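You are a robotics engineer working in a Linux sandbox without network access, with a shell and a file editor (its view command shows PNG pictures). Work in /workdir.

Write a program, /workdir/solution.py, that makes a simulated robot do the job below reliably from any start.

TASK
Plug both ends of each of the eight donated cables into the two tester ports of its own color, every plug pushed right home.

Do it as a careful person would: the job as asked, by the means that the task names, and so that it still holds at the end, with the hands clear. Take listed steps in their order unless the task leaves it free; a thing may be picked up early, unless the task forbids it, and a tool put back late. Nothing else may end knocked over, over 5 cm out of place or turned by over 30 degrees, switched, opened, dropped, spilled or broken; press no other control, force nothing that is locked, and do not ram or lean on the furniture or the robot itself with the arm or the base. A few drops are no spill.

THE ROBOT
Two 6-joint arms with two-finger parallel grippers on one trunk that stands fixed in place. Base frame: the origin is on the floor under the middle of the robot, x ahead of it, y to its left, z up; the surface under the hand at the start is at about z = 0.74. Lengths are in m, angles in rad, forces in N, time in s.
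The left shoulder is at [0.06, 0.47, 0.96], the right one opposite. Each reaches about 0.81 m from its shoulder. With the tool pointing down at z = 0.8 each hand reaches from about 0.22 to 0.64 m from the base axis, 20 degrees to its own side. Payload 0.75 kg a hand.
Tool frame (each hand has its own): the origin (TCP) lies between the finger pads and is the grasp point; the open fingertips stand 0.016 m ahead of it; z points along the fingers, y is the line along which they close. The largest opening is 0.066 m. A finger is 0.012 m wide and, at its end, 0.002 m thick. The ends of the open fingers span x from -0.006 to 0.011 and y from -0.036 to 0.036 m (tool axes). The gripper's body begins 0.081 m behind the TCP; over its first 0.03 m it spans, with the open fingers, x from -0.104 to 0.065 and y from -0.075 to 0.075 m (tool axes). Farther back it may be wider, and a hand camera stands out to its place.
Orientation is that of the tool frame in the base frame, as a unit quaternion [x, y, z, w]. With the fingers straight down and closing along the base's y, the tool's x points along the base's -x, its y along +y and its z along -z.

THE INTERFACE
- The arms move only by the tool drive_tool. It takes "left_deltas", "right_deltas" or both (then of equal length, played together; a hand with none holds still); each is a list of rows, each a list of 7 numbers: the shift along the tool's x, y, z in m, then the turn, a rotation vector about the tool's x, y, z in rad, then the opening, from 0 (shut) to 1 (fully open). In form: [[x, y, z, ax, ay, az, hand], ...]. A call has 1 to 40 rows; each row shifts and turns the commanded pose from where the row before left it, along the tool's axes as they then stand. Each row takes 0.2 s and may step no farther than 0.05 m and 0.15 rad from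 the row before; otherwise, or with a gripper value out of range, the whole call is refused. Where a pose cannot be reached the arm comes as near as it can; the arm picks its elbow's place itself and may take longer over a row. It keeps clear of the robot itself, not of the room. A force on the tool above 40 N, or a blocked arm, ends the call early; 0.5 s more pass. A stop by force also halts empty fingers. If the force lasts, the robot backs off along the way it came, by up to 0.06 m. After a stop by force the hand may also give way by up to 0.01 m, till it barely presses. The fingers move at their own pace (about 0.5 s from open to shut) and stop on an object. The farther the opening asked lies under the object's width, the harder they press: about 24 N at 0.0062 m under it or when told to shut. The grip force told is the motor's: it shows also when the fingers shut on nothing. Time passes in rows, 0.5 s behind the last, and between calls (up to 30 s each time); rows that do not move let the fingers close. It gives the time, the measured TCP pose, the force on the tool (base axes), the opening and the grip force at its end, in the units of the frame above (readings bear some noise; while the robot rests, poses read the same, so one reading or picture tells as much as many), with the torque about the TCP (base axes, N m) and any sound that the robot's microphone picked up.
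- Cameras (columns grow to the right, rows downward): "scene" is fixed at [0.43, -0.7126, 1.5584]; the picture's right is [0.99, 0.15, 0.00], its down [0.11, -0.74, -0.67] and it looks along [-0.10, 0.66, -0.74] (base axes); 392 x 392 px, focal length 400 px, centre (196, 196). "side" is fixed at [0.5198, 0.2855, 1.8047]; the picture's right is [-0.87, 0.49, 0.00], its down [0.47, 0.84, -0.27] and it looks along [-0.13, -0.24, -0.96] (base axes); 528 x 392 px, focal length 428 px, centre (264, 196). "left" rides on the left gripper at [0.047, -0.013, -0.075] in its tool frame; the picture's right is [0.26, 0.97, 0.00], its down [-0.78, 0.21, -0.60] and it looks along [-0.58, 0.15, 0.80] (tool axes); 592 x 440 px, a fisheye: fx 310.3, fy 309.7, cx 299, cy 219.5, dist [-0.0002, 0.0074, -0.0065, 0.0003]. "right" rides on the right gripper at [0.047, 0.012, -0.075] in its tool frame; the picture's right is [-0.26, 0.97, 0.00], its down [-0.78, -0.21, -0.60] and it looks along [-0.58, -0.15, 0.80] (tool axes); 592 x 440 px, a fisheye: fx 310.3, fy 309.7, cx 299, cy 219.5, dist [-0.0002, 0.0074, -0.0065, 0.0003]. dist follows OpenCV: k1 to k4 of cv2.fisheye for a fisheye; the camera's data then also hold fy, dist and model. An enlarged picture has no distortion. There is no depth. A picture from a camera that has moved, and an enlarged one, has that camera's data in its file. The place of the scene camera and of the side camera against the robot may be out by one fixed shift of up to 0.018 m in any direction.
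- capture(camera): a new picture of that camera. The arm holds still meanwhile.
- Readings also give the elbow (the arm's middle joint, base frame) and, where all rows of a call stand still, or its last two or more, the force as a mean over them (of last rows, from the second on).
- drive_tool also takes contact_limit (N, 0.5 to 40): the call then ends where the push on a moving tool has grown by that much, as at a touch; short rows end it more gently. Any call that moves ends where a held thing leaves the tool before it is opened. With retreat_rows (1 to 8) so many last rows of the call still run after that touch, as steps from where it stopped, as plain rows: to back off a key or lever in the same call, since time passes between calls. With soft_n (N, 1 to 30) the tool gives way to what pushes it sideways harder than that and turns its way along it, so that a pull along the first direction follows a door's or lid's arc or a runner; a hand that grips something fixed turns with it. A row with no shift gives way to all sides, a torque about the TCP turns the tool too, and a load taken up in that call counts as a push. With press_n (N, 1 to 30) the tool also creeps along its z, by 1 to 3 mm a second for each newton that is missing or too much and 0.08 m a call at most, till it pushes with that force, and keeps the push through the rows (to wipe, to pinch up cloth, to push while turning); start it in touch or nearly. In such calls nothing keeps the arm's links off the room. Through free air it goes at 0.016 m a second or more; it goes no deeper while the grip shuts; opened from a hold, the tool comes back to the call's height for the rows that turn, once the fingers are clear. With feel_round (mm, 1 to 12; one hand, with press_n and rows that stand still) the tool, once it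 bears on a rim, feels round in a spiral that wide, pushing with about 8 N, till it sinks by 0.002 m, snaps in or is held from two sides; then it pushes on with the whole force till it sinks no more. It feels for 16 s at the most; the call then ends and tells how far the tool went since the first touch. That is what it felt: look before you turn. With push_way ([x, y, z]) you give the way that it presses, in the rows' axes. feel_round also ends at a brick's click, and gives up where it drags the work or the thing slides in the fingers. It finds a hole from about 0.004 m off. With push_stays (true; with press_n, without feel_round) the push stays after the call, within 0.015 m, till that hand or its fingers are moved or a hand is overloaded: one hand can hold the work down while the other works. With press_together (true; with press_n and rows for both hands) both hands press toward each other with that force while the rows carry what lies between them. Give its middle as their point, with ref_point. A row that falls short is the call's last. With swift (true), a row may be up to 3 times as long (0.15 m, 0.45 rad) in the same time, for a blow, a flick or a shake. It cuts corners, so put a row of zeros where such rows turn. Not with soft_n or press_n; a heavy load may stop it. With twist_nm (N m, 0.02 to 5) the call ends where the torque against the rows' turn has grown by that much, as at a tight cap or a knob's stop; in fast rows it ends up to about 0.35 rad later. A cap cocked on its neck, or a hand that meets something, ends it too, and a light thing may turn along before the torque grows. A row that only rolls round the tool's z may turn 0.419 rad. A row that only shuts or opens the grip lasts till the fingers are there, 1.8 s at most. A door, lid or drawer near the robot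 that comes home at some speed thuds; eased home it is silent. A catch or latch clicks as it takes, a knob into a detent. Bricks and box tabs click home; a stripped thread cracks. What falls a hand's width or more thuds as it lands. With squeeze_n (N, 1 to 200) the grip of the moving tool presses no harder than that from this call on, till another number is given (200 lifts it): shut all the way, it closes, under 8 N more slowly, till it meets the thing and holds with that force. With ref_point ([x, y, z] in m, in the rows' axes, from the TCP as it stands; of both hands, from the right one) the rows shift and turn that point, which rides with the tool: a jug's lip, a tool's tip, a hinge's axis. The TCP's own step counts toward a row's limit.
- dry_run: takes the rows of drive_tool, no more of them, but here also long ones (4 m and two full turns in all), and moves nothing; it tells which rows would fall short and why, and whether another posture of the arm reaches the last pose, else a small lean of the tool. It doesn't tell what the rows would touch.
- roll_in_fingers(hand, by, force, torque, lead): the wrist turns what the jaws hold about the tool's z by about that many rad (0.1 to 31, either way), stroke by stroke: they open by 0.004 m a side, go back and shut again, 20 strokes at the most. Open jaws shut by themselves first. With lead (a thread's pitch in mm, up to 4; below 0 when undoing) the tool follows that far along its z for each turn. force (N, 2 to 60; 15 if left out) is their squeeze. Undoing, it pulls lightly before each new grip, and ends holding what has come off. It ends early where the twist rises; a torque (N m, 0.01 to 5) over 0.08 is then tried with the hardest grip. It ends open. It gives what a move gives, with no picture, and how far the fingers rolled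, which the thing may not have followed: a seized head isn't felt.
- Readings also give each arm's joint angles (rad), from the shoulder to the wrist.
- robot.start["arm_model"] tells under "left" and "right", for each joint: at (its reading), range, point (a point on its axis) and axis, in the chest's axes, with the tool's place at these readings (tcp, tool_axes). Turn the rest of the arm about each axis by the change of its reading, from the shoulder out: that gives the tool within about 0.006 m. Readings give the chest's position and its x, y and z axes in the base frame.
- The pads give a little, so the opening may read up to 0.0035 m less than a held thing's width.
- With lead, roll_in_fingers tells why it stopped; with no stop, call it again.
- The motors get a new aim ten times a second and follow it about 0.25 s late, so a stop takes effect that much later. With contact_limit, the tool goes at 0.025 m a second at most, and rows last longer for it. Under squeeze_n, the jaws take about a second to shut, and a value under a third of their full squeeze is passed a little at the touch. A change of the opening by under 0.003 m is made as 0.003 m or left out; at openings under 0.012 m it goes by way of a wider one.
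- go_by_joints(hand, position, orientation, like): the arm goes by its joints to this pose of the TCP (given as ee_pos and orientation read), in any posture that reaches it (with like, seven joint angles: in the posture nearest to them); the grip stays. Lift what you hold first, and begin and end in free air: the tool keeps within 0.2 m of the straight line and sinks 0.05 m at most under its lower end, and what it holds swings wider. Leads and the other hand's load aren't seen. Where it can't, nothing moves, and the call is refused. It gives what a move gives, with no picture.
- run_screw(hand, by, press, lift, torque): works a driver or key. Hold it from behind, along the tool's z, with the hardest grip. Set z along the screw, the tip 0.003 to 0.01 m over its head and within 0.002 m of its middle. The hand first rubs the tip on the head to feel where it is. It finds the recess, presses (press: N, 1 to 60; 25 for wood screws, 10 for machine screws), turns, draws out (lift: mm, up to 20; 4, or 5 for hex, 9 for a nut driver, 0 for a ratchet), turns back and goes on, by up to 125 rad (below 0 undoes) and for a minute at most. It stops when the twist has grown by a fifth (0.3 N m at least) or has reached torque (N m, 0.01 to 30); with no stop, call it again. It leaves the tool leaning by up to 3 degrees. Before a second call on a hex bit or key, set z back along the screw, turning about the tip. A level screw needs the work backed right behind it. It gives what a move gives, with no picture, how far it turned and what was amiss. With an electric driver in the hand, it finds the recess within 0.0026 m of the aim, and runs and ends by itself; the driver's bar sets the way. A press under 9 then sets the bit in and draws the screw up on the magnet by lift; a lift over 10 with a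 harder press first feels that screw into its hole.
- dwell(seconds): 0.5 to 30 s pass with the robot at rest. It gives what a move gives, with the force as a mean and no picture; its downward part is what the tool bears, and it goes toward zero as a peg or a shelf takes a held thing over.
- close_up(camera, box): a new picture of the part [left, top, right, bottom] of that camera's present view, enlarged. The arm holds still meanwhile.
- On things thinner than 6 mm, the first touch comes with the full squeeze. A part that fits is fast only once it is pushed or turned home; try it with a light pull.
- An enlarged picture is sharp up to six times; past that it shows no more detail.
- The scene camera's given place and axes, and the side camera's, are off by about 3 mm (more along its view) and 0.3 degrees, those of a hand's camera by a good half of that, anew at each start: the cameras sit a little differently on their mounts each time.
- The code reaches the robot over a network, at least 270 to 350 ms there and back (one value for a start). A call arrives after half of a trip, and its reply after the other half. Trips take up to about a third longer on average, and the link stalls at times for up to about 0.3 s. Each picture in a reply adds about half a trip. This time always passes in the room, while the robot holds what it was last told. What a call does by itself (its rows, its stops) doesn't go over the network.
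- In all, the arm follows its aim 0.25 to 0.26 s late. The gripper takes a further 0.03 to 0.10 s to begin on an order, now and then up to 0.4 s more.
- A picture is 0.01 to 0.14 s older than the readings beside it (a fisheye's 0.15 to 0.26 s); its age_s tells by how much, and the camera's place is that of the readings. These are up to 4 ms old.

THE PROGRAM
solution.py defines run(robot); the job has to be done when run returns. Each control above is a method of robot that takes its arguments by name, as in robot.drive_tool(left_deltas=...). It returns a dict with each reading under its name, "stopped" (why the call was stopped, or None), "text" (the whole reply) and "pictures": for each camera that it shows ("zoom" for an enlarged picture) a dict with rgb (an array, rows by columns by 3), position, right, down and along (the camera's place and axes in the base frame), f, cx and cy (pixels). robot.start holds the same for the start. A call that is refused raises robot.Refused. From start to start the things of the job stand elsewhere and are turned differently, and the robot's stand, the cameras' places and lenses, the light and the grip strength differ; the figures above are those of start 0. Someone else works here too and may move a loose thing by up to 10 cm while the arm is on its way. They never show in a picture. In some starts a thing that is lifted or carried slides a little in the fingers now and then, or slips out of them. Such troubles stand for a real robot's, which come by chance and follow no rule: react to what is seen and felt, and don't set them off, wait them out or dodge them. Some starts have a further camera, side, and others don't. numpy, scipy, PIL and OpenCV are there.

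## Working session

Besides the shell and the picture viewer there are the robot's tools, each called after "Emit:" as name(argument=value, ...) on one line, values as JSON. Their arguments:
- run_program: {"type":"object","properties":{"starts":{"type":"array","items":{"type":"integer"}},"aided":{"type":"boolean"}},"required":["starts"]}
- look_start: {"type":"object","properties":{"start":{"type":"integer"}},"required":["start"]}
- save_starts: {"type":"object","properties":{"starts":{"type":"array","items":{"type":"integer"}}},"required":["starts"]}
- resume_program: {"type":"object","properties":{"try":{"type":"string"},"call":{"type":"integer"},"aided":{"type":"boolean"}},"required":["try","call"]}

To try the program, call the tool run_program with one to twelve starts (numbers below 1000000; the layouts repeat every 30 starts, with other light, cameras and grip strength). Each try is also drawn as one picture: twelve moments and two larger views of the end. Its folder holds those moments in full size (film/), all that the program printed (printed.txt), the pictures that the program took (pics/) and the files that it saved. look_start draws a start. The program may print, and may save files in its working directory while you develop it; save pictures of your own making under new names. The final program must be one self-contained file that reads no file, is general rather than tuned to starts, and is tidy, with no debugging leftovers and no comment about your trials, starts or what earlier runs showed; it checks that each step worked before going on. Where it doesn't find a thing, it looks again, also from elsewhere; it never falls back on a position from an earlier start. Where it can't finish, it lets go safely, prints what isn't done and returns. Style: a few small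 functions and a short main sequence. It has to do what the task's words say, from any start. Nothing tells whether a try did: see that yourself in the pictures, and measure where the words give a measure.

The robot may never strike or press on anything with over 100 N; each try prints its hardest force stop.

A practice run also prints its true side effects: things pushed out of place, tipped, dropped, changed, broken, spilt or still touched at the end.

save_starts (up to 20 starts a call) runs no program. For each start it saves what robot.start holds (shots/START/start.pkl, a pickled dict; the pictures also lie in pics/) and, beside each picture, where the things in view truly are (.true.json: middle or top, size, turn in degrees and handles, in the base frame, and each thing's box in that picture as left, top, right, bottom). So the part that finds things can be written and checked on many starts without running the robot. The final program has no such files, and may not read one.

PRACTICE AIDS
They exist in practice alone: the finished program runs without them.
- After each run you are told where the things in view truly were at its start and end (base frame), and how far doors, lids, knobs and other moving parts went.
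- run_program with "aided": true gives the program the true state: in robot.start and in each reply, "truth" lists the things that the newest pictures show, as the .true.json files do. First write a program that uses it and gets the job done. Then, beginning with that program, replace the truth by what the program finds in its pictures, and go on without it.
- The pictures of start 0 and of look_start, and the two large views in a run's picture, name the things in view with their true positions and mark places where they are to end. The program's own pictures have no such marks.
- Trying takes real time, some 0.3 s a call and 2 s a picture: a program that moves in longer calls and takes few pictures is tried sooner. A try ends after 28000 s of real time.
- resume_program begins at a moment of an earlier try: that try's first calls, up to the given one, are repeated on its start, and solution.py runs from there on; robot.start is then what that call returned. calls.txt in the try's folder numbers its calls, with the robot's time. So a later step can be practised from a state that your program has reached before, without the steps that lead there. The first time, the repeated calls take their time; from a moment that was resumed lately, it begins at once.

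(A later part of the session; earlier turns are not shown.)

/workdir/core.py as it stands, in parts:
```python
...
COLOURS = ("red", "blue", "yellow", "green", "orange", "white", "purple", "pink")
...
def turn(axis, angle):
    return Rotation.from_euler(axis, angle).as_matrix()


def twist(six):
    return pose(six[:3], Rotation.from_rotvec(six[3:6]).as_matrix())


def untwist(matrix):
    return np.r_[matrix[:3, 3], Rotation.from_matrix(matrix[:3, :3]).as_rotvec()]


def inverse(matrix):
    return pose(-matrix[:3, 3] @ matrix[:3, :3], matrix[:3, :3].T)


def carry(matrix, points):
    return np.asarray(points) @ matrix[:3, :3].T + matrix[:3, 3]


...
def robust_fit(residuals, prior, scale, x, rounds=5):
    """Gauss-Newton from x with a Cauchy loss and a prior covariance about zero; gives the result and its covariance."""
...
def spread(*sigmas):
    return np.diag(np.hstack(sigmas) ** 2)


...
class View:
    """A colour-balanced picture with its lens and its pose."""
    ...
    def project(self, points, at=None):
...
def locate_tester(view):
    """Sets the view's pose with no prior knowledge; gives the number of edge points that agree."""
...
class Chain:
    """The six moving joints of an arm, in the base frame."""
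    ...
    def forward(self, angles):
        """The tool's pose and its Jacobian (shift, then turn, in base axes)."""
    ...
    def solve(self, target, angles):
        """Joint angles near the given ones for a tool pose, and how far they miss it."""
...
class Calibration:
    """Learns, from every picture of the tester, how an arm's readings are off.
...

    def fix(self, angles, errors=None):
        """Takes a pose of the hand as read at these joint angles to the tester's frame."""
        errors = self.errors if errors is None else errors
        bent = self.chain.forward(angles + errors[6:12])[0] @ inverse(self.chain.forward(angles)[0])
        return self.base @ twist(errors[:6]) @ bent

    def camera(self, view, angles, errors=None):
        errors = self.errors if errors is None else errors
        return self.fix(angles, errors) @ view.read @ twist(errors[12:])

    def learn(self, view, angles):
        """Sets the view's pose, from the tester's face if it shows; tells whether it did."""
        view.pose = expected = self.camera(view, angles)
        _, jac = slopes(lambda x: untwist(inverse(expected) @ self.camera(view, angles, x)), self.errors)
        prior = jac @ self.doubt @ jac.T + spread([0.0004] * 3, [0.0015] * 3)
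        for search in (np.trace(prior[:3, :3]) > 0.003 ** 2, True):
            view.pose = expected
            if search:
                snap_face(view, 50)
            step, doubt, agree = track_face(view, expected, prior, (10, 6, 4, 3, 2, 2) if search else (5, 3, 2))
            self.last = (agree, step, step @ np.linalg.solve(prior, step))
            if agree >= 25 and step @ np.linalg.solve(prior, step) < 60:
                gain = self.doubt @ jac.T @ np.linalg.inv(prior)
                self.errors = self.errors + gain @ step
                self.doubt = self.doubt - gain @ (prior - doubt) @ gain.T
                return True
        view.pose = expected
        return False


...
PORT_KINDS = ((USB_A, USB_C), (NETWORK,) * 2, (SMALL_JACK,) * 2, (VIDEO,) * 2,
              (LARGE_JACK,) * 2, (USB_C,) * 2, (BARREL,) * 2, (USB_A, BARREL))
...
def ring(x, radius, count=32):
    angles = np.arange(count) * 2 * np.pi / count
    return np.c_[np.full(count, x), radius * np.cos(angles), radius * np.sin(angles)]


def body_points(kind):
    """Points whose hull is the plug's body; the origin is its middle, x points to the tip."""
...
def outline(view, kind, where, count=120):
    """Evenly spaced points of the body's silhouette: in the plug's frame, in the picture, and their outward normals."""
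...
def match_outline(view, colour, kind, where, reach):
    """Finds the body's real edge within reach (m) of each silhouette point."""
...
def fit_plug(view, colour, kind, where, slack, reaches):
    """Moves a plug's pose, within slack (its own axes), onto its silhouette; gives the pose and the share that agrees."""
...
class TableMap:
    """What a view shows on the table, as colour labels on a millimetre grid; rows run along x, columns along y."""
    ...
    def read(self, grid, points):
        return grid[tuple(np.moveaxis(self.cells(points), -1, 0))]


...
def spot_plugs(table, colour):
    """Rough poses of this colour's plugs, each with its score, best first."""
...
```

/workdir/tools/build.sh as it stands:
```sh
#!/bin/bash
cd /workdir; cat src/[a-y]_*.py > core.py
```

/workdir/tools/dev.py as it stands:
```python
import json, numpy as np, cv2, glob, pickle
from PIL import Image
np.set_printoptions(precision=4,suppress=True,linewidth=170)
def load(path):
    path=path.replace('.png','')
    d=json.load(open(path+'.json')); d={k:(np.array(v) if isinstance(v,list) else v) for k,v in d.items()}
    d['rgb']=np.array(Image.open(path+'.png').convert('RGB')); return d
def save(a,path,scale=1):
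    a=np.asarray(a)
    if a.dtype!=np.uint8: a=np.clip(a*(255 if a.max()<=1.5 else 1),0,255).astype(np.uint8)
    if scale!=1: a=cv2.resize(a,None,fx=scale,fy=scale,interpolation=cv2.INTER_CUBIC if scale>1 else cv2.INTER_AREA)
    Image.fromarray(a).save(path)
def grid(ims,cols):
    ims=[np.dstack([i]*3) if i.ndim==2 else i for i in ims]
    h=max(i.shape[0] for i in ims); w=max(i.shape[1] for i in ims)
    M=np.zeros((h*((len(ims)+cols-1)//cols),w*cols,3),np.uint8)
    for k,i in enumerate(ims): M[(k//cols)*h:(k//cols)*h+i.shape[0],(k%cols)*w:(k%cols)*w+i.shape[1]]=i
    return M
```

View /workdir/v/top.png

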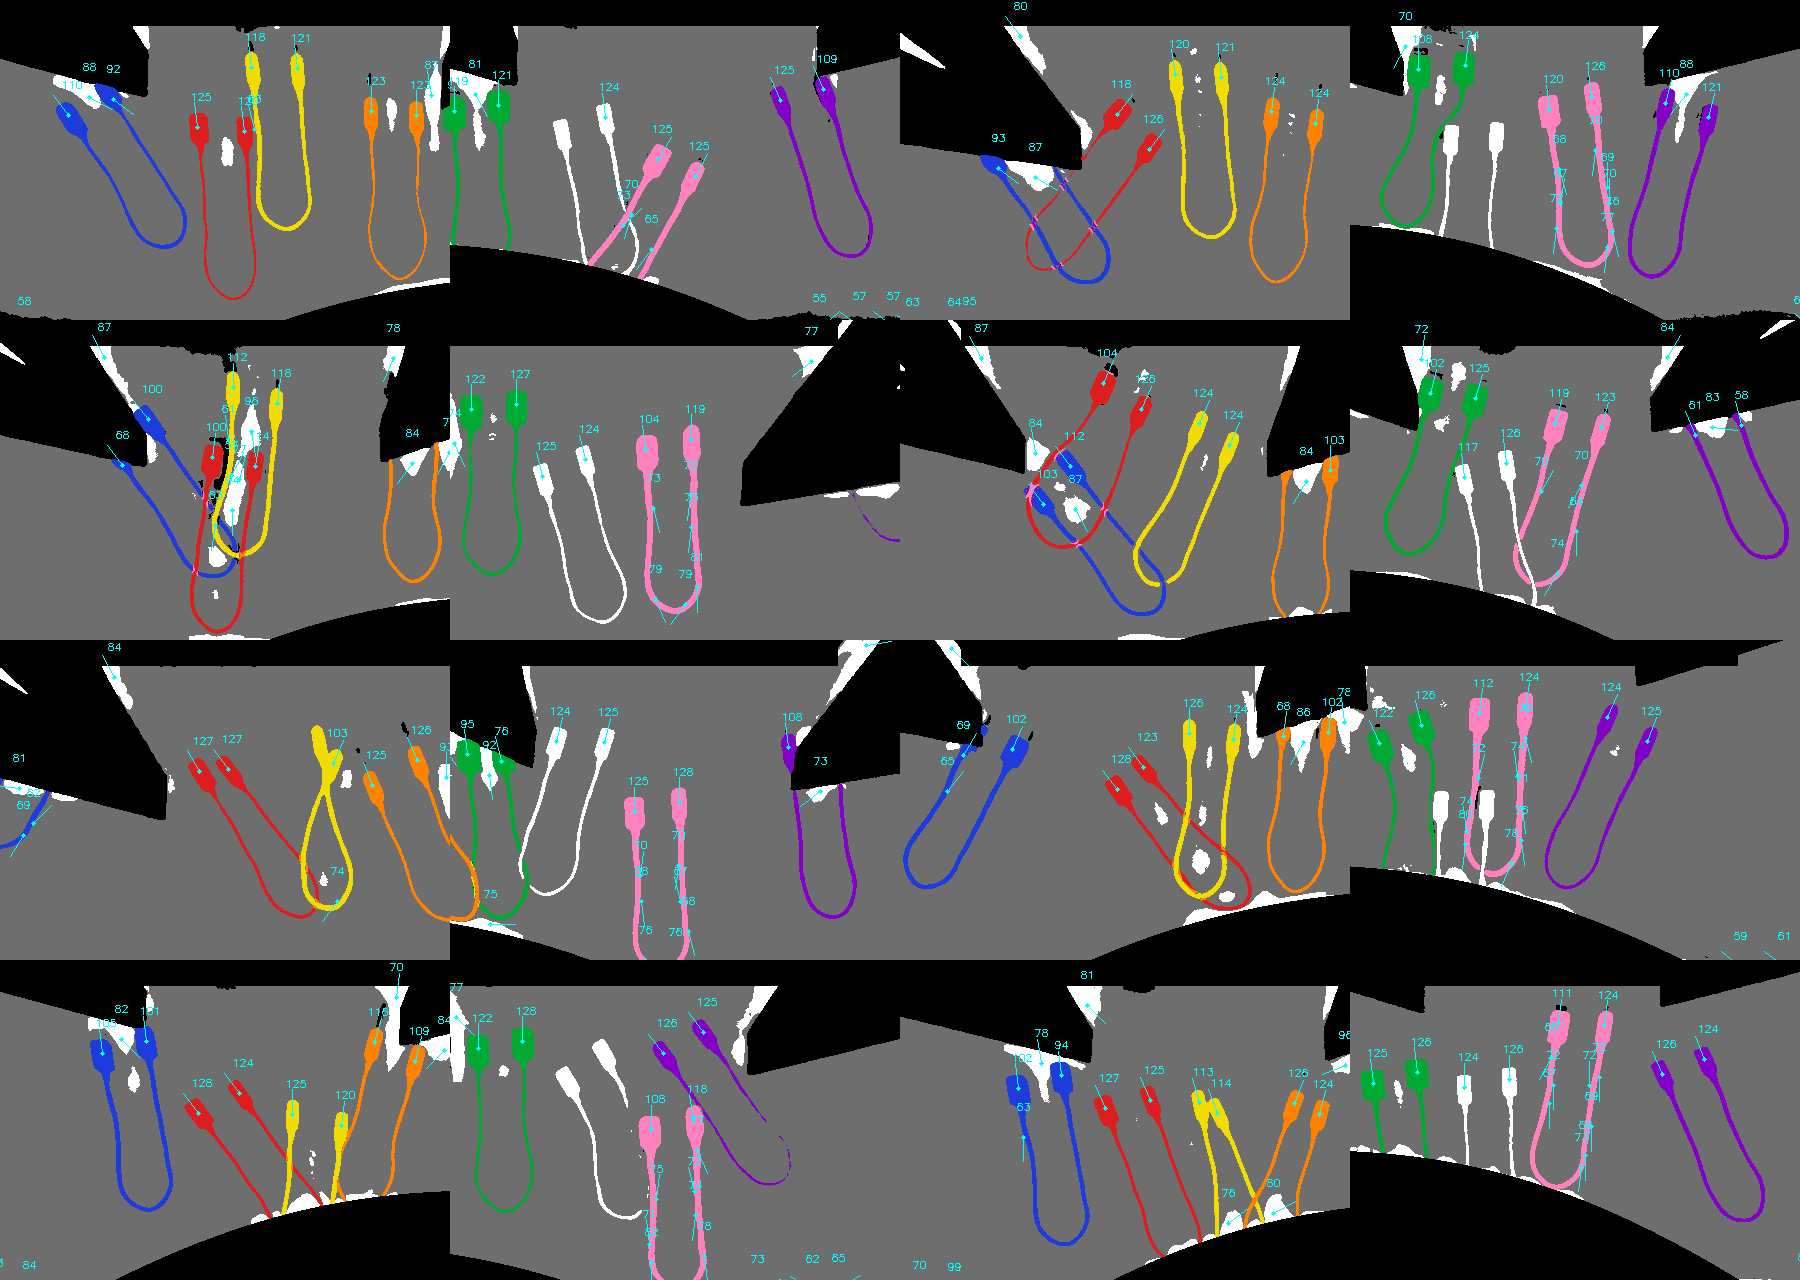

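```bash
cd /workdir; cat > src/d_hand.py <<'E'


# ---------------------------------------------------------------- the arms

FULL_OPENING = 0.066
FINGERS_DOWN = np.diag([-1.0, 1.0, -1.0])
FRICTION = np.array([0.005, 0.013, 0.009, 0.004, 0.004, 0.004])
SAG = np.array([0, -0.006, 0, 0, 0, 0])
RUN_UP = np.array([0.016, 0.044, 0.028, 0.016, 0.016, 0.016])


def tool_pose(position, yaw=0.0, tilt=0.0):
    """The fingers point down, leaning forward by tilt, with the camera behind them."""
    return pose(position, turn("z", yaw) @ turn("y", -tilt) @ FINGERS_DOWN)


def shifted(where, shift):
    return pose(shift) @ where


class Hand:
    """One arm and its camera. Poses are in the tester's frame, but for read and aim, which are the robot's own."""

    def __init__(self, robot, side):
        self.robot, self.side, self.chain = robot, side, Chain(robot.start, side)
        self.take(robot.start)
        self.aim, self.opening = self.read, FULL_OPENING
        view = View(robot.start["pictures"][side])
        locate_tester(view)
        self.gains, self.calibration = view.gains, Calibration(self.chain, view)
        self.calibration.learn(view, self.angles)

    def take(self, reply):
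        self.reply = reply
        self.read = pose(reply[self.side + "_ee_pos"], Rotation.from_quat(reply[self.side + "_orientation"]).as_matrix())
        self.angles = self.chain.solve(self.read, np.array(reply[self.side + "_joint angles"])[self.chain.used])[0]
        self.width, self.force = reply[self.side + "_width"], np.array(reply[self.side + "_force"])

    @property
    def pose(self):
        return self.calibration.fix(self.angles) @ self.read

    def angles_for(self, target, near=None):
        """The joint readings at which the tool truly stands at target, and how far they miss it."""
        errors = self.calibration.errors
        near = self.angles if near is None else near
        angles, miss = self.chain.solve(inverse(self.calibration.base @ twist(errors[:6])) @ target, near + errors[6:12])
        return angles - errors[6:12], miss

    def drive(self, steps, **options):
        for first in range(0, len(steps), 40):
            rows = [[float(v) for v in (*step, self.opening / FULL_OPENING)] for step in steps[first:first + 40]]
            self.take(self.robot.drive_tool(**{self.side + "_deltas": rows}, **options))
            for row in rows:
                self.aim = self.aim @ twist(row)
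            if self.reply["stopped"]:
                self.aim = self.read
                break
        return self.reply["stopped"]

    def command(self, *postures, stride=0.025, rest=1, **options):
        """Sends the tool along straight lines through the poses of these joint angles."""
        now, steps = self.aim, []
        for angles in postures:
            target = self.chain.forward(angles)[0]
            shift, spin = target[:3, 3] - now[:3, 3], untwist(inverse(now) @ target)[3:]
            count = int(max(np.linalg.norm(shift) / stride, np.linalg.norm(spin) / 0.1)) + 1
            for i in range(count):
                axes = now[:3, :3] @ Rotation.from_rotvec(spin * i / count).as_matrix()
                steps.append(np.r_[shift @ axes, spin] / count)
            now = target
        return self.drive(steps + [np.zeros(6)] * rest, **options)

    def move(self, *targets, **options):
        """Goes through these poses to within some millimetres, leading each joint by its usual friction."""
        last, postures = self.angles, []
        for target in targets:
            angles = self.angles_for(target, last)[0]
            postures.append(angles + SAG + FRICTION * np.clip((angles - last) / 0.004, -1, 1))
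            last = angles
        return self.command(*postures, **options)

    def grip(self, opening, rest=2, **options):
        self.opening = opening
        return self.drive([np.zeros(6)] * rest, **options)

    def look(self):
        view = View(self.robot.capture(camera=self.side)["pictures"][self.side])
        self.gains = view.gains
        view.locked = self.calibration.learn(view, self.angles)
        return view

    def zoom(self, box):
        view = View(self.robot.close_up(camera=self.side, box=[int(v) for v in box])["pictures"]["zoom"], self.gains)
        return view
E
cat runs/004_start0/pics/$(ls runs/004_start0/pics | grep zoom.json | head -1); echo; cat runs/009_start0/pics/$(ls runs/009_start0/pics | grep right.json | sed -n 3p); echo; tail -c 600 runs/009_start0/calls.txt | head -3;  ls runs/009_start0
```

```text
{"position": [0.3999, -0.2457, 0.8579], "right": [0.2384, 0.9666, 0.0942], "down": [0.5268, -0.2102, 0.8236], "along": [0.8158, -0.1467, -0.5593], "f": 614.9, "cx": 293.2, "cy": 268.7, "age_s": 0.177}
{"position": [0.3466, -0.316, 0.9428], "right": [0.3879, 0.9137, 0.1215], "down": [0.5166, -0.3247, 0.7923], "along": [0.7633, -0.2446, -0.5979], "f": 310.3, "cx": 299.0, "cy": 219.5, "fy": 309.7, "dist": [-0.0002, 0.0074, -0.0065, 0.0003], "model": "fisheye", "age_s": 0.191}
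_tool
193 239.2 s drive_tool
194 239.5 s capture
calls.txt
film
film.png
log.pkl
pics
printed.txt
solution.py
```

```bash
cd /workdir; python3 - <<'E'
s=open('src/c_kin.py').read()
a=s.index('    def fix('); b=s.index('    def learn')
s=s[:a]+'''    def tool(self, angles, errors=None):
        """Where the tool truly stands, in the tester's frame, at these joint readings."""
        errors = self.errors if errors is None else errors
        return self.base @ twist(errors[:6]) @ self.chain.forward(angles + errors[6:12])[0]

    def angles(self, tool, near):
        """The joint readings that put the tool there, and how far they miss it."""
        angles, miss = self.chain.solve(inverse(self.base @ twist(self.errors[:6])) @ tool, near + self.errors[6:12])
        return angles - self.errors[6:12], miss

    def camera(self, view, angles, errors=None):
        errors = self.errors if errors is None else errors
        return self.tool(angles, errors) @ twist(errors[12:]) @ inverse(self.chain.forward(angles)[0]) @ view.read

'''+s[b:]
s=s.replace('''        view.pose = expected = self.camera''','''        self.doubt[6:12, 6:12] += spread([0.0002] * 6)
        view.pose = expected = self.camera''')
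open('src/c_kin.py','w').write(s)
s=open('src/d_hand.py').read()
a=s.index('        return self.calibration.fix'); b=s.index('    def drive')
s=s[:a]+'''        return self.calibration.tool(self.angles)

    def angles_for(self, target, near=None):
        return self.calibration.angles(target, self.angles if near is None else near)

'''+s[b:]
a=s.index('    def look')
s=s[:a]+'''    def look(self):
        self.take(self.robot.capture(camera=self.side))
        view = View(self.reply["pictures"][self.side])
        self.gains = view.gains
        view.locked = self.calibration.learn(view, self.angles)
        return view

    def look_at(self, view, point, half):
        """An enlarged picture of what lies within half (m) of the point; view is a whole one from this place."""
        size = min(half * view.focal[0] / np.linalg.norm(point - view.pose[:3, 3]), 200)
        centre = np.clip(view.project(point), size, view.size - size)
        self.take(self.robot.close_up(camera=self.side, box=[int(v) for v in np.r_[centre - size, centre + size]]))
        zoom = View(self.reply["pictures"]["zoom"], self.gains)
        zoom.pose = self.calibration.camera(zoom, self.angles)
        return zoom
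'''
open('src/d_hand.py','w').write(s)
E
bash tools/build.sh
cat > tools/exp.py <<'E'
import sys; sys.path[:0]=['/workdir']
from core import *
import pickle
np.set_printoptions(precision=2,suppress=True,linewidth=170)
rad=np.radians
def mm(T):
    x=untwist(T); return np.r_[x[:3]*1000,np.degrees(x[3:])]
def err(A,B):
    return np.r_[(A[:3,3]-B[:3,3])*1000, np.degrees(Rotation.from_matrix(A[:3,:3]@B[:3,:3].T).as_rotvec())]
def lag(h): return (h.chain.solve(h.aim,h.angles)[0]-h.angles)
def yaw_of(T): return np.arctan2(T[1,0],T[0,0])
def pack(v):
    v=__import__('copy').copy(v); v.rgb=(np.clip(v.rgb,0,1)*255).astype(np.uint8); return v
def unpack(v):
    v.rgb=v.rgb.astype(np.float32)/255; return v
E
cat > solution.py <<'E'
import sys; sys.path[:0]=['/workdir/tools']
from exp import *
def run(robot):
    L,R=Hand(robot,'left'),Hand(robot,'right'); log=[]; moves=[]; shots=[]
    def go(h,T):
        q=h.angles; h.move(T); moves.append((h.side,h.angles-q,lag(h),h.chain.forward(h.angles)[1],np.r_[h.force,h.reply[h.side+'_torque']],err(h.pose,T)))
    go(L,tool_pose([-0.2,0.35,0.25]))
    for h in (R,L):
        sg=1 if h is L else -1
        found={}
        for y,z,yaw,x in ((0.3,0.2,0,-0.25),(0.18,0.18,15,-0.25),(0.05,0.18,-10,-0.25),(0.1,0.1,10,-0.12),(0.3,0.1,-10,-0.12)):
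            go(h,tool_pose([x,sg*y,z],rad(sg*yaw),rad(18))); v=h.look(); shots.append(pack(v)); print(v.locked,h.calibration.last[0],h.calibration.last[2])
            t=TableMap(v)
            for c in range(8):
                for sc,w in spot_plugs(t,c):
                    if sc>1.05 and sg*w[1,3]>0 and not any(np.linalg.norm(w[:3,3]-o[:3,3])<0.015 for o in found.get(c,[])): found.setdefault(c,[]).append(w)
        print({c:len(f) for c,f in found.items()})
        for c,ws in found.items():
            for w in ws[:2]:
                for yaw,tilt,dz,dx in ((0,20,0.05,0),(-sg*55,25,0.045,-0.02),(sg*25,-10,0.04,0.0)):
                    T=tool_pose(w[:3,3]+[0,0,dz],yaw_of(w)+rad(yaw),rad(tilt)); T=shifted(T,turn('z',yaw_of(w)+rad(yaw))@[dx,0,0.01])
                    T[0,3]=min(T[0,3],-0.07 if tilt>0 else -0.13)
                    if h.angles_for(T)[1]>1e-4: continue
                    go(h,T); v=h.look(); z=h.look_at(v,w[:3,3],0.034)
                    log.append((h.side,c,w,v.locked,pack(z)))
        go(h,tool_pose([-0.2,sg*0.35,0.25]))
    pickle.dump((log,moves,shots),open('log.pkl','wb'))
E
```

```text
(no output)
```

Emit:
run_program(starts=[2])

```text
start 2: the program crashed; ended at 8 s after 3 calls; force stops 0; side effects: none; picture: runs/010_start2/film.png
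truly, at the start (base frame, m): red cable middle [0.394, 0.255, 0.743]; red plug middle [0.497, 0.263, 0.745], turned -98.0 degrees; red plug middle [0.484, 0.219, 0.745], turned -98.0 degrees; blue cable middle [0.322, 0.341, 0.743]; blue plug middle [0.417, 0.365, 0.747], turned -89.0 degrees; blue plug middle [0.423, 0.32, 0.747], turned -89.0 degrees; yellow cable middle [0.357, 0.163, 0.743]; yellow plug middle [0.458, 0.18, 0.746], turned -93.0 degrees; yellow plug middle [0.45, 0.136, 0.746], turned -93.0 degrees; green cable middle [0.368, -0.016, 0.743]; green plug middle [0.463, 0.007, 0.746], turned -90.0 degrees; green plug middle [0.468, -0.038, 0.746], turned -90.0 degrees; orange cable middle [0.313, 0.058, 0.743]; orange plug middle [0.424, 0.094, 0.747], turned -78.0 degrees; orange plug middle [0.411, 0.056, 0.747], turned -76.0 degrees; white cable middle [0.366, -0.118, 0.743]
truly, at the end (base frame, m): red cable middle [0.394, 0.255, 0.743]; red plug middle [0.497, 0.263, 0.745], turned -98.0 degrees; red plug middle [0.484, 0.219, 0.745], turned -98.0 degrees; blue cable middle [0.322, 0.341, 0.743]; blue plug middle [0.417, 0.365, 0.747], turned -89.0 degrees; blue plug middle [0.423, 0.32, 0.747], turned -89.0 degrees; yellow cable middle [0.357, 0.163, 0.743]; yellow plug middle [0.458, 0.18, 0.746], turned -93.0 degrees; yellow plug middle [0.45, 0.136, 0.746], turned -93.0 degrees; green cable middle [0.368, -0.016, 0.743]; green plug middle [0.463, 0.007, 0.746], turned -90.0 degrees; green plug middle [0.468, -0.038, 0.746], turned -90.0 degrees; orange cable middle [0.313, 0.058, 0.743]; orange plug middle [0.424, 0.094, 0.747], turned -78.0 degrees; orange plug middle [0.411, 0.056, 0.747], turned -76.0 degrees; white cable middle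 [0.366, -0.118, 0.743]
Traceback (most recent call last):
  File "solution.py", line 12, in run
    go(h,tool_pose([x,sg*y,z],rad(sg*yaw),rad(18))); v=h.look(); shots.append(pack(v)); print(v.locked,h.calibration.last[0],h.calibration.last[2])
                                                       ~~~~~~^^
  File "/workdir/core.py", line 610, in look
    self.take(self.robot.capture(camera=self.side))
    ~~~~~~~~~^^^^^^^^^^^^^^^^^^^^^^^^^^^^^^^^^^^^^^
  File "/workdir/core.py", line 561, in take
    self.read = pose(reply[self.side + "_ee_pos"], Rotation.from_quat(reply[self.side + "_orientation"]).as_matrix())
                     ~~~~~^^^^^^^^^^^^^^^^^^^^^^^
KeyError: 'right_ee_pos'
```

```bash
cd /workdir; python3 - <<'E'
s=open('src/d_hand.py').read()
s=s.replace('''        self.take(self.robot.capture(camera=self.side))
        view = View(self.reply["pictures"][self.side])
''','''        view = View(self.robot.capture(camera=self.side)["pictures"][self.side])
''')
s=s.replace('''        self.take(self.robot.close_up(camera=self.side, box=[int(v) for v in np.r_[centre - size, centre + size]]))
        zoom = View(self.reply["pictures"]["zoom"], self.gains)
''','''        box = [int(v) for v in np.r_[centre - size, centre + size]]
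        zoom = View(self.robot.close_up(camera=self.side, box=box)["pictures"]["zoom"], self.gains)
''')
open('src/d_hand.py','w').write(s)
E
bash tools/build.sh
```

```text
(no output)
```

Emit:
run_program(starts=[2])

```text
start 2: the program ran to its end; ended at 259 s after 176 calls; force stops 0; side effects: none; picture: runs/011_start2/film.png
truly, at the start (base frame, m): red cable middle [0.394, 0.255, 0.743]; red plug middle [0.497, 0.263, 0.745], turned -98.0 degrees; red plug middle [0.484, 0.219, 0.745], turned -98.0 degrees; blue cable middle [0.322, 0.341, 0.743]; blue plug middle [0.417, 0.365, 0.747], turned -89.0 degrees; blue plug middle [0.423, 0.32, 0.747], turned -89.0 degrees; yellow cable middle [0.357, 0.163, 0.743]; yellow plug middle [0.458, 0.18, 0.746], turned -93.0 degrees; yellow plug middle [0.45, 0.136, 0.746], turned -93.0 degrees; green cable middle [0.368, -0.016, 0.743]; green plug middle [0.463, 0.007, 0.746], turned -90.0 degrees; green plug middle [0.468, -0.038, 0.746], turned -90.0 degrees; orange cable middle [0.313, 0.058, 0.743]; orange plug middle [0.424, 0.094, 0.747], turned -78.0 degrees; orange plug middle [0.411, 0.056, 0.747], turned -76.0 degrees; white cable middle [0.366, -0.118, 0.743]
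truly, at the end (base frame, m): red cable middle [0.394, 0.255, 0.743]; red plug middle [0.497, 0.263, 0.745], turned -98.0 degrees; red plug middle [0.484, 0.219, 0.745], turned -98.0 degrees; blue cable middle [0.322, 0.341, 0.743]; blue plug middle [0.417, 0.365, 0.747], turned -89.0 degrees; blue plug middle [0.423, 0.32, 0.747], turned -89.0 degrees; yellow cable middle [0.357, 0.163, 0.743]; yellow plug middle [0.458, 0.18, 0.746], turned -93.0 degrees; yellow plug middle [0.45, 0.136, 0.746], turned -93.0 degrees; green cable middle [0.368, -0.016, 0.743]; green plug middle [0.463, 0.007, 0.746], turned -90.0 degrees; green plug middle [0.468, -0.038, 0.746], turned -90.0 degrees; orange cable middle [0.313, 0.058, 0.743]; orange plug middle [0.424, 0.094, 0.747], turned -78.0 degrees; orange plug middle [0.411, 0.056, 0.747], turned -76.0 degrees; white cable middle [0.366, -0.118, 0.743]
True 212 4.608703360631422
True 272 2.3342709755644044
True 245 1.8627192733667715
True 178 1.2211816723889795
True 183 2.246902232138195
{6: 2, 7: 2, 3: 2, 5: 2}
True 209 4.680120525661836
True 299 1.574343676307354
True 336 2.1768050221400888
True 282 0.9315295416355729
True 189 1.255512038092206
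{1: 2, 0: 2, 4: 2, 2: 2, 5: 1}
```

```bash
cd /workdir; cat > tools/t_dims.py <<'E'
import sys,time; sys.path[:0]=['/workdir','/workdir/tools']
from exp import *
from dev import load,glob,save,grid
log,moves,shots=pickle.load(open('runs/011_start2/log.pkl','rb'))
np.set_printoptions(precision=1)
for side in ('right','left'):
    M=[m for m in moves if m[0]==side][1:]
    dq=np.array([m[1] for m in M]); lg=np.array([m[2] for m in M]); tau=np.array([m[3].T@m[4] for m in M]); E=np.array([m[5] for m in M])
    for j in range(6):
        p=dq[:,j]>0.03; n=dq[:,j]<-0.03
        A=np.c_[lg[:,j],np.ones(len(M))]; co=np.linalg.lstsq(A,tau[:,j],rcond=None)[0]
        print(side,j,'lag+ %.1f sd %.1f  lag- %.1f sd %.1f'%(lg[p,j].mean()*1e3,lg[p,j].std()*1e3,lg[n,j].mean()*1e3,lg[n,j].std()*1e3),'tau=%.1f*lag+%.2f res %.3f'%(co[0],co[1],(A@co-tau[:,j]).std()))
    print('err mean',E.mean(0),'sd',E.std(0),'max',abs(E).max(0))
ims=[cv2.resize(l[4].rgb,(200,200),interpolation=cv2.INTER_AREA) for l in log]
save(grid(ims,9),'v/z.png'); print(len(log),[l[3] for l in log].count(False))
E
python3 tools/t_dims.py
```

```text
right 0 lag+ 0.8 sd 5.3  lag- -5.1 sd 4.0 tau=-35.7*lag+0.14 res 0.441
right 1 lag+ -0.7 sd 7.2  lag- -18.9 sd 7.1 tau=3.8*lag+0.52 res 0.765
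right 2 lag+ 14.5 sd 4.4  lag- 4.5 sd 12.0 tau=-148.4*lag+1.42 res 2.355
right 3 lag+ -1.2 sd 9.5  lag- -9.5 sd 8.2 tau=0.7*lag+0.02 res 0.210
right 4 lag+ -7.9 sd 7.1  lag- -8.1 sd 4.8 tau=-0.7*lag+0.02 res 1.905
right 5 lag+ 8.8 sd 6.2  lag- -1.8 sd 10.5 tau=-2.1*lag+0.00 res 0.085
err mean [-0.3  1.7  0.2  0.   0.1  0.1] sd [1.6 2.1 2.4 0.4 0.3 0.5] max [4.9 5.7 4.6 0.8 0.7 1.2]
left 0 lag+ 3.1 sd 6.1  lag- -5.0 sd 4.1 tau=-30.8*lag+0.18 res 0.323
left 1 lag+ 4.1 sd 4.6  lag- -15.0 sd 8.9 tau=-17.9*lag+0.35 res 0.457
left 2 lag+ 7.9 sd 7.3  lag- -2.0 sd 7.3 tau=-183.6*lag+1.02 res 1.526
left 3 lag+ -9.2 sd 13.4  lag- -11.7 sd 11.3 tau=1.0*lag+-0.05 res 0.186
left 4 lag+ -2.3 sd 2.7  lag- -6.2 sd 4.5 tau=91.4*lag+0.59 res 1.269
left 5 lag+ 13.5 sd 11.6  lag- 4.9 sd 12.2 tau=-1.5*lag+-0.01 res 0.085
err mean [-0.5 -1.6  0.9 -0.3  0.1 -0.2] sd [1.9 1.9 2.  0.4 0.3 0.4] max [7.6 6.2 6.3 1.1 1.1 1.2]
51 0
```

View /workdir/v/z.png

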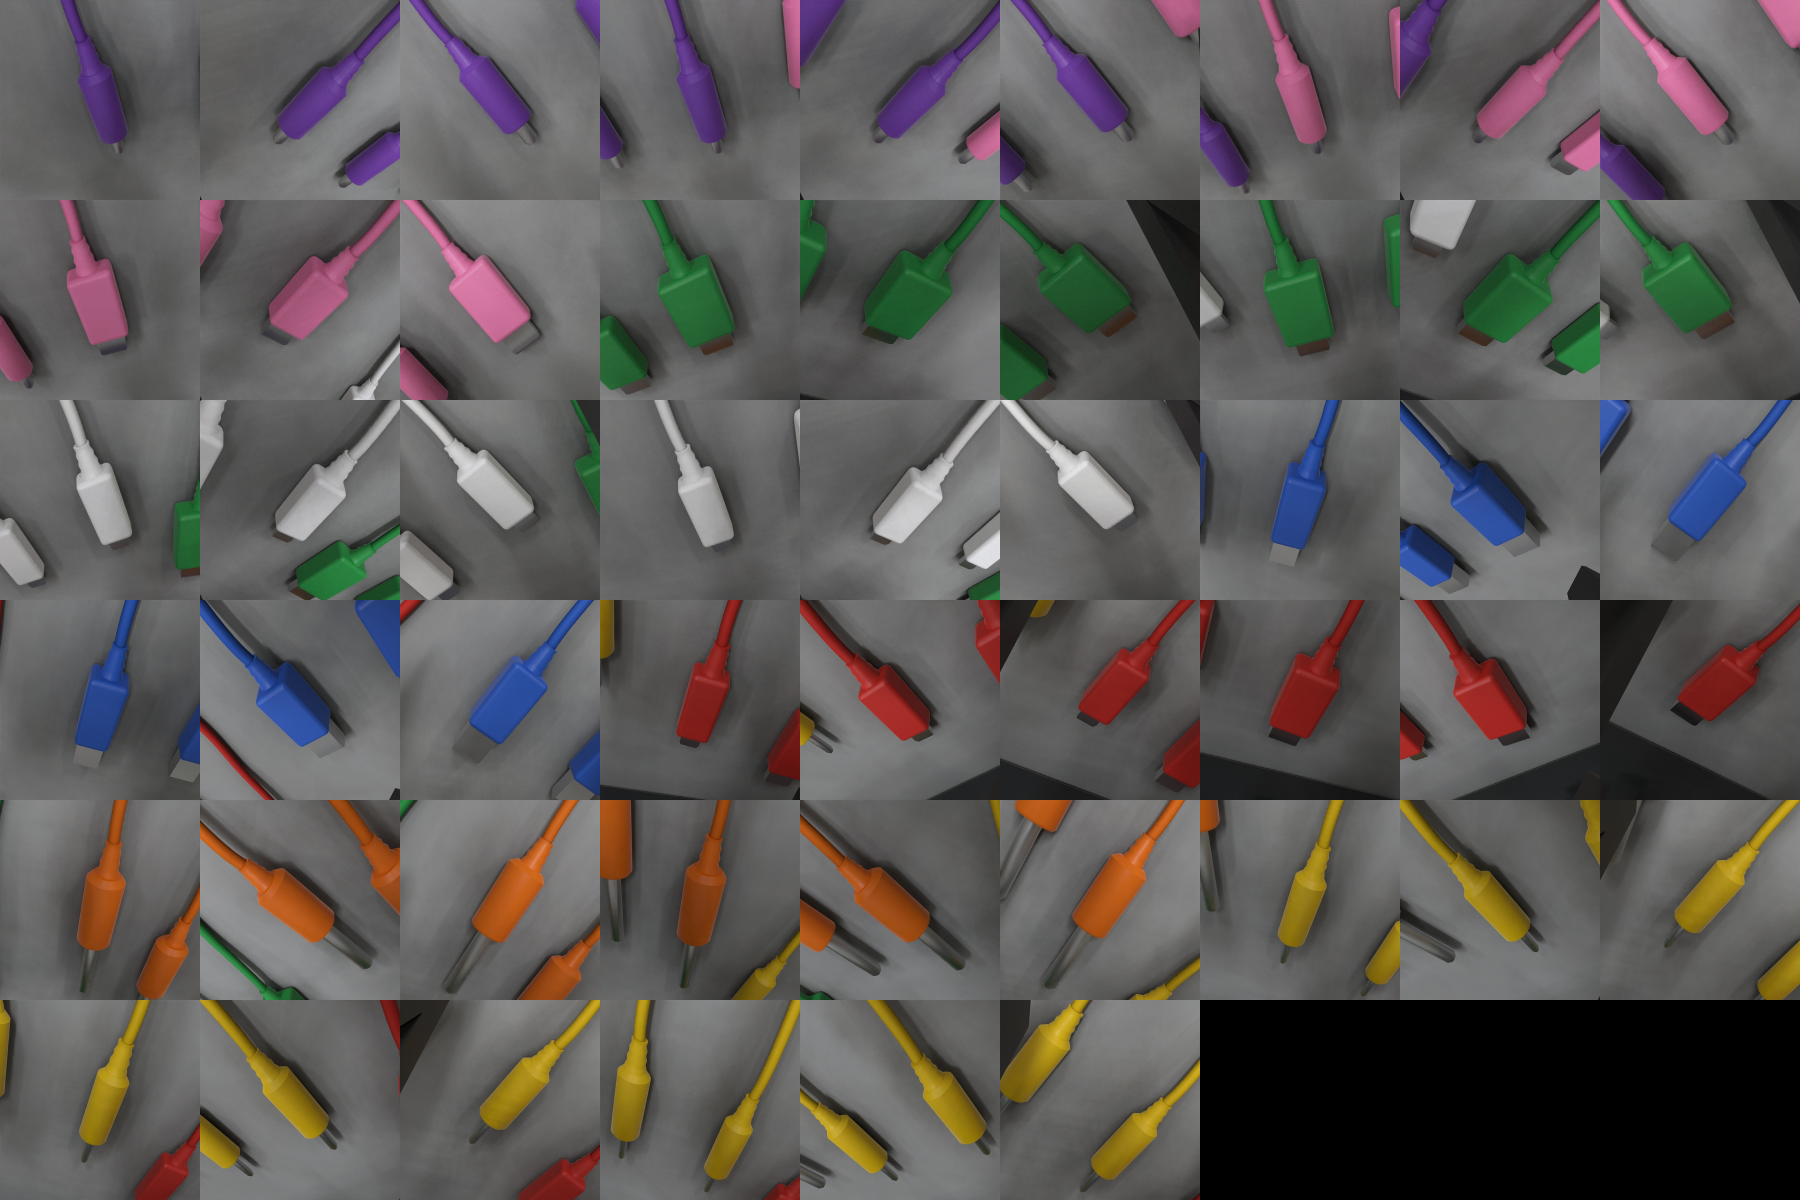

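```bash
cd /workdir; cat > tools/t_dims.py <<'E'
import sys,time; sys.path[:0]=['/workdir','/workdir/tools']
from exp import *
import core
from dev import load,glob,save,grid
log,moves,shots=pickle.load(open('runs/011_start2/log.pkl','rb'))
def show(v,c,k,w,reach=0.001):
    im=(v.rgb.clip(0,1)*255).astype(np.uint8).copy()
    for p in outline(v,k,w)[1]: cv2.circle(im,(int(p[0]*16),int(p[1]*16)),16,(0,255,255),-1,cv2.LINE_AA,4)
    for p in match_outline(v,c,k,w,reach)[1]: cv2.circle(im,(int(p[0]*16),int(p[1]*16)),14,(0,0,0),-1,cv2.LINE_AA,4)
    return im
ims=[]
if __name__=='__main__':
 for i in range(0,48,3):
    c,w=log[i][1:3]; V=[unpack(l[4]) for l in log[i:i+3]]
    best=None
    for k in set(PORT_KINDS[c]):
        w0=w.copy(); w0[2,3]=k.height/2
        fits=[fit_plug(v,c,k,w0,[.005,.005,1e-4,1e-4,1e-4,.15],(0.005,0.003,0.0015,0.001)) for v in V]
        sc=sum(f[1] for f in fits)
        if best is None or sc>best[0]: best=(sc,k,fits)
    sc,k,fits=best; w=fits[2][0]
    x=np.zeros(10)
    def mk(x):
        core.CORNER=0.0016+x[9]
        return k._replace(length=k.length+x[6],width=k.width+x[7],height=k.height+(x[7] if k.round else x[8])),w@twist(x[:6])
    for reach in (0.002,0.001,0.0007):
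        kk,ww=mk(x); M=[match_outline(v,c,kk,ww,reach) for v in V]
        def res(x):
            kk,ww=mk(x); P=carry(ww,body_points(kk)); out=[]
            for v,(pts,pix,nor) in zip(V,M):
                out.append((v.project(P)@nor.T).max(0)-np.sum(pix*nor,1))
            return np.concatenate(out)
        x,cov=robust_fit(res,spread([.003]*3,[.01,.03,.1],[.003]*3,[.001]),1.0,x,8)
    kk,ww=mk(x)
    print(COLOURS[c],k.name,np.array([f[1] for f in fits]),'dims',np.array([kk.length,kk.width,kk.height,core.CORNER])*1000,'z-h/2 %.2f'%((ww[2,3]-kk.height/2)*1000),'pitch %.1f'%np.degrees(x[4]),'res %.2f'%np.median(abs(res(x))))
    if i in (0,9,12,18,24,36): ims+= [show(v,c,kk,ww)[100:500,100:500] for v in V[:2]]
    core.CORNER=0.0016
 save(grid(ims,4),'v/z.png')
E
python3 tools/t_dims.py
```

```text
purple barrel [0.7833 0.7583 0.7917] dims [26.5536 12.2227 12.2227  1.6   ] z-h/2 -0.72 pitch 3.5 res 0.73
purple barrel [0.775  0.775  0.8167] dims [26.2628 12.7256 12.7256  1.6   ] z-h/2 -1.55 pitch 3.8 res 0.99
pink barrel [0.7917 0.775  0.7833] dims [26.5593 12.3374 12.3374  1.6   ] z-h/2 -1.14 pitch 3.3 res 0.67
pink flat wide [0.7417 0.5    0.7917] dims [27.9169 16.8112 11.3607  1.9275] z-h/2 -1.82 pitch 0.7 res 0.57
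green video [0.7333 0.4917 0.5833] dims [27.7265 20.7389 11.661   1.7048] z-h/2 -0.78 pitch 0.4 res 0.33
green video [0.5   0.5   0.525] dims [27.6627 20.7406 11.8087  1.6547] z-h/2 -1.30 pitch 0.3 res 0.28
white flat narrow [0.7667 0.4417 0.7917] dims [27.5261 13.8944 10.8226  1.7445] z-h/2 -2.85 pitch -2.3 res 0.33
white flat narrow [0.775  0.4417 0.7833] dims [27.8717 13.8619 10.4043  1.8001] z-h/2 -1.27 pitch 0.2 res 0.44
blue network [0.5667 0.4917 0.7583] dims [26.4315 14.1862 13.1755  0.5699] z-h/2 -1.11 pitch -2.7 res 0.72
blue network [0.575 0.5   0.8  ] dims [27.1431 14.5829 13.2801  1.1533] z-h/2 -0.98 pitch -0.4 res 0.66
red flat narrow [0.775  0.775  0.7833] dims [27.3727 13.7798  9.4228  1.396 ] z-h/2 -0.69 pitch 0.6 res 0.63
red flat wide [0.5667 0.5083 0.525 ] dims [27.5073 16.6122 10.647   1.3851] z-h/2 -1.36 pitch 1.7 res 0.90
orange large jack [0.7417 0.7167 0.75  ] dims [25.9444 14.7718 14.7718  1.6   ] z-h/2 -1.33 pitch 1.4 res 1.25
orange large jack [0.6417 0.725  0.75  ] dims [25.9845 14.6593 14.6593  1.6   ] z-h/2 -1.64 pitch 0.5 res 0.92
yellow small jack [0.8083 0.7333 0.8583] dims [25.5839 12.3698 12.3698  1.6   ] z-h/2 -1.32 pitch 2.0 res 0.39
yellow small jack [0.8167 0.775  0.825 ] dims [25.7472 12.306  12.306   1.6   ] z-h/2 -1.38 pitch 2.1 res 0.70
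```

View /workdir/v/z.png

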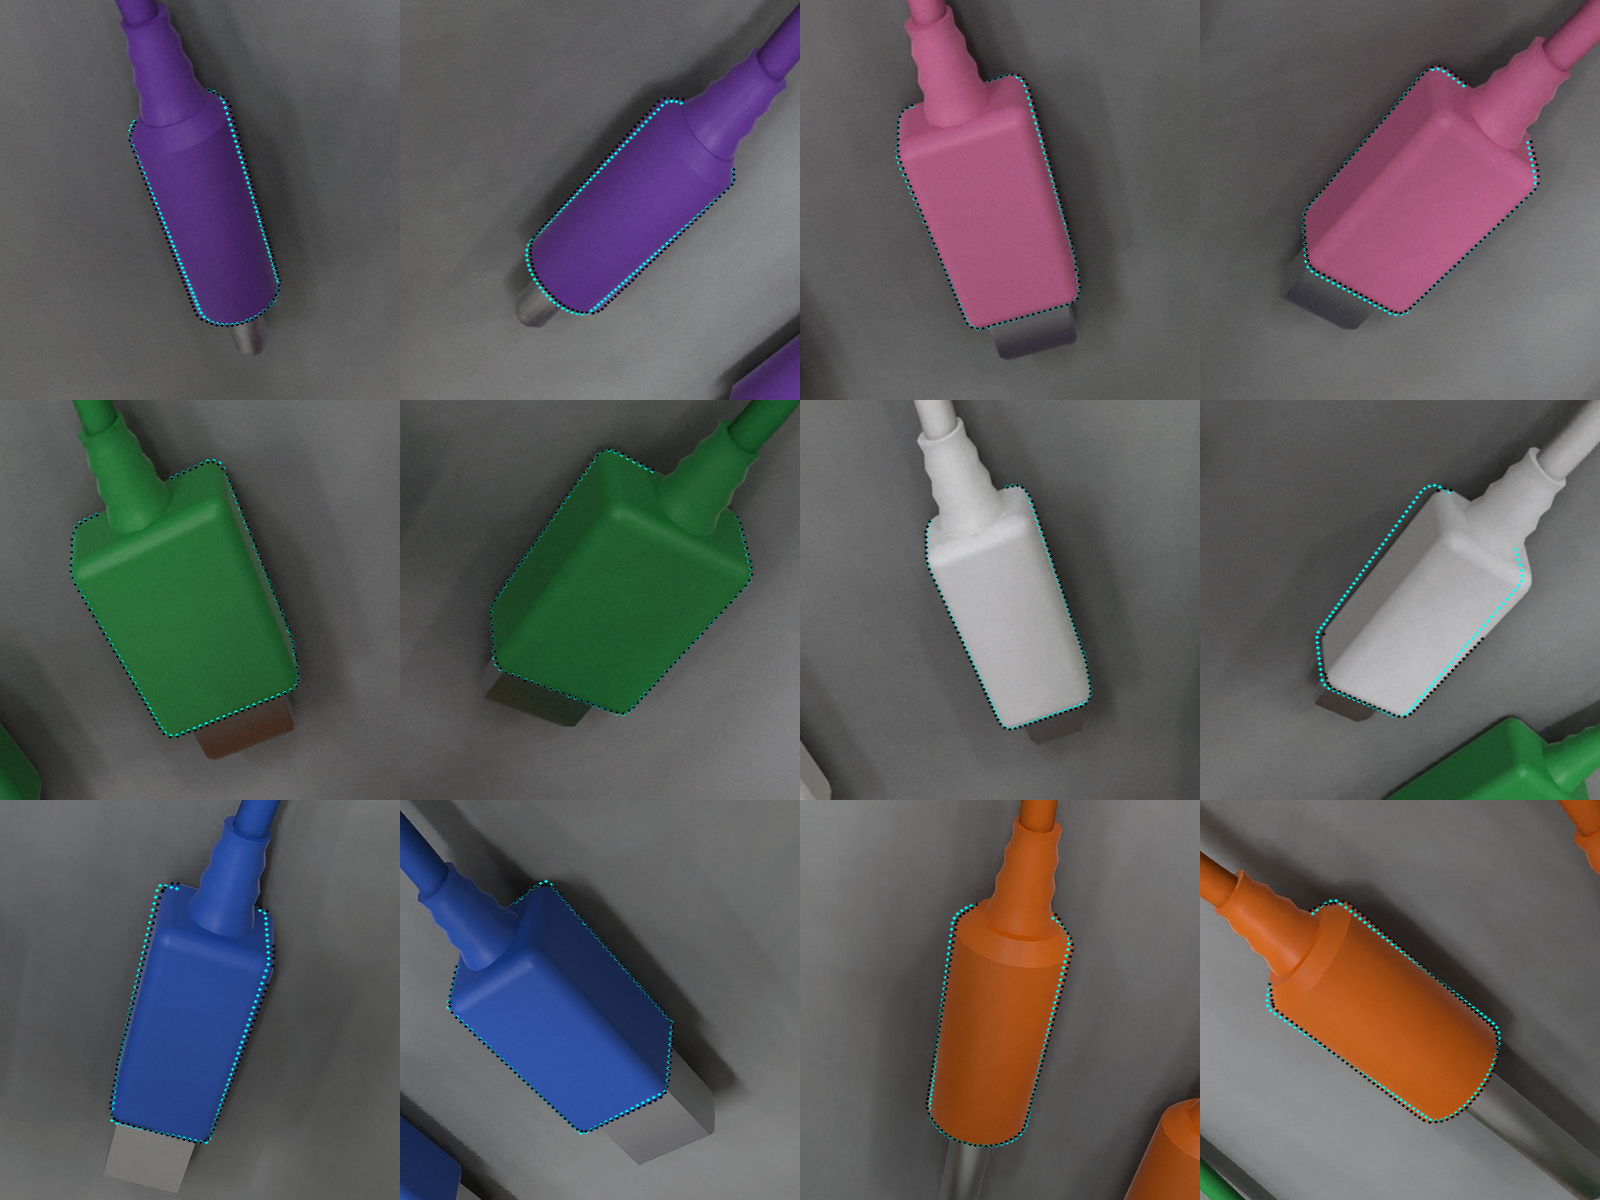

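```bash
cd /workdir; cat > tools/t_dims2.py <<'E'
import sys,time; sys.path[:0]=['/workdir','/workdir/tools']
from exp import *
import core
log,moves,shots=pickle.load(open('runs/011_start2/log.pkl','rb'))
np.set_printoptions(precision=2)
def pts(k,x):
    L,W,H=k.length+x[0],k.width+x[1],k.height+x[2]
    if k.round:
        c=0.001+x[3]; rf=W/2+x[4]
        return np.vstack([ring(L/2-c+c*np.sin(a),rf-c+c*np.cos(a),48) for a in np.linspace(0,np.pi/2,4)]+[ring(-L/2,W/2,48)])
    core.CORNER=0.0016+x[3]; P=body_points(k._replace(length=L,width=W,height=H)); core.CORNER=0.0016
    return P
for i in range(0,48,3):
    c,w=log[i][1:3]; V=[unpack(l[4]) for l in log[i:i+3]]
    if c==5: continue
    best=None
    for k in set(PORT_KINDS[c]):
        k=k._replace(length=0.026 if k.round else 0.028)
        w0=w.copy(); w0[2,3]=k.height/2-0.0012
        fits=[fit_plug(v,c,k,w0,[.005,.005,1e-4,1e-4,1e-4,.15],(0.005,0.003,0.0015,0.001)) for v in V]
        sc=sum(f[1] for f in fits)
        if best is None or sc>best[0]: best=(sc,k,fits)
    sc,k,fits=best
    M=[match_outline(v,c,k,f[0],0.001) for v,f in zip(V,fits)]
    def res(x):
        out=[]; P=pts(k,x)
        for j,(v,(p_,pix,nor)) in enumerate(zip(V,M)):
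            Q=carry(fits[j][0]@twist(np.r_[x[5+3*j:7+3*j],0,0,0,x[7+3*j]]),P)
            out.append((v.project(Q)@nor.T).max(0)-np.sum(pix*nor,1))
        return np.concatenate(out)
    x,cov=robust_fit(res,spread([.003]*3,[.001,.001],[.003,.003,.05]*3),0.5,np.zeros(14),8)
    print(COLOURS[c],k.name,np.array([f[1] for f in fits]),'dims',(np.array([k.length,k.width,k.height,0.001 if k.round else 0.0016,0])+x[:5])*1000,'res %.2f'%np.median(abs(res(x))),'views',(np.array([f[0][:2,3] for f in fits])-fits[2][0][:2,3])[:2].ravel()*1000,np.degrees([yaw_of(f[0]) for f in fits]))
E
python3 tools/t_dims2.py
```

```text
purple barrel [0.81 0.8  0.8 ] dims [26.65 12.62 13.    1.86  0.11] res 0.14 views [-0.3  -0.05 -0.73  0.2 ] [-7.31 -7.26 -7.2 ]
purple barrel [0.8  0.79 0.82] dims [26.61 12.64 13.    1.93  0.13] res 0.15 views [-0.43 -0.16 -0.7  -0.27] [-7.34 -7.24 -7.28]
pink barrel [0.81 0.81 0.82] dims [26.61 12.71 13.    1.88  0.1 ] res 0.12 views [-0.4   0.1  -0.68 -0.05] [-7.2  -7.01 -7.14]
pink flat wide [0.83 0.82 0.87] dims [27.91 16.91 10.83  1.84  0.  ] res 0.16 views [-0.18  0.24 -0.49  0.04] [-7.34 -6.56 -7.21]
green video [0.87 0.84 0.77] dims [28.07 21.03 11.73  1.95  0.  ] res 0.25 views [ 0.36 -0.08  0.24  0.4 ] [ 0.2   0.92 -0.06]
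green video [0.73 0.84 0.77] dims [28.13 21.01 11.69  2.01  0.  ] res 0.33 views [ 0.22 -0.04  0.08  0.09] [-0.51  0.58 -0.39]
blue network [0.8  0.77 0.78] dims [27.73 14.73 13.43  1.68  0.  ] res 0.28 views [0.45 0.64 0.99 0.36] [ 1.14 -0.48  0.84]
blue network [0.81 0.68 0.84] dims [27.94 14.93 13.63  1.9   0.  ] res 0.22 views [0.05 0.29 0.56 0.05] [ 1.07 -0.52  0.84]
red flat narrow [0.88 0.87 0.88] dims [28.03 13.97 10.43  1.94  0.  ] res 0.13 views [ 0.66  0.02  0.76 -0.38] [-7.67 -8.07 -7.59]
red flat wide [0.78 0.82 0.81] dims [27.89 16.75 10.55  1.7   0.  ] res 0.29 views [0.02 0.34 0.64 0.15] [-7.41 -8.4  -7.21]
orange large jack [0.79 0.78 0.8 ] dims [26.94 14.04 15.    2.05  0.42] res 0.15 views [-0.25  0.21  0.11  0.29] [13.95 13.91 14.07]
orange large jack [0.79 0.78 0.8 ] dims [26.86 14.07 15.    1.94  0.4 ] res 0.13 views [-0.18  0.17  0.13  0.6 ] [11.89 11.86 12.  ]
yellow small jack [0.87 0.63 0.88] dims [26.49 12.2  12.    1.73  0.05] res 0.15 views [ 0.22  0.06  0.78 -0.07] [-2.42 -3.61 -2.39]
yellow small jack [0.86 0.67 0.87] dims [26.6  11.92 12.    1.85  0.24] res 0.18 views [-0.01  0.18  0.48  0.08] [-2.42 -3.39 -2.39]
```

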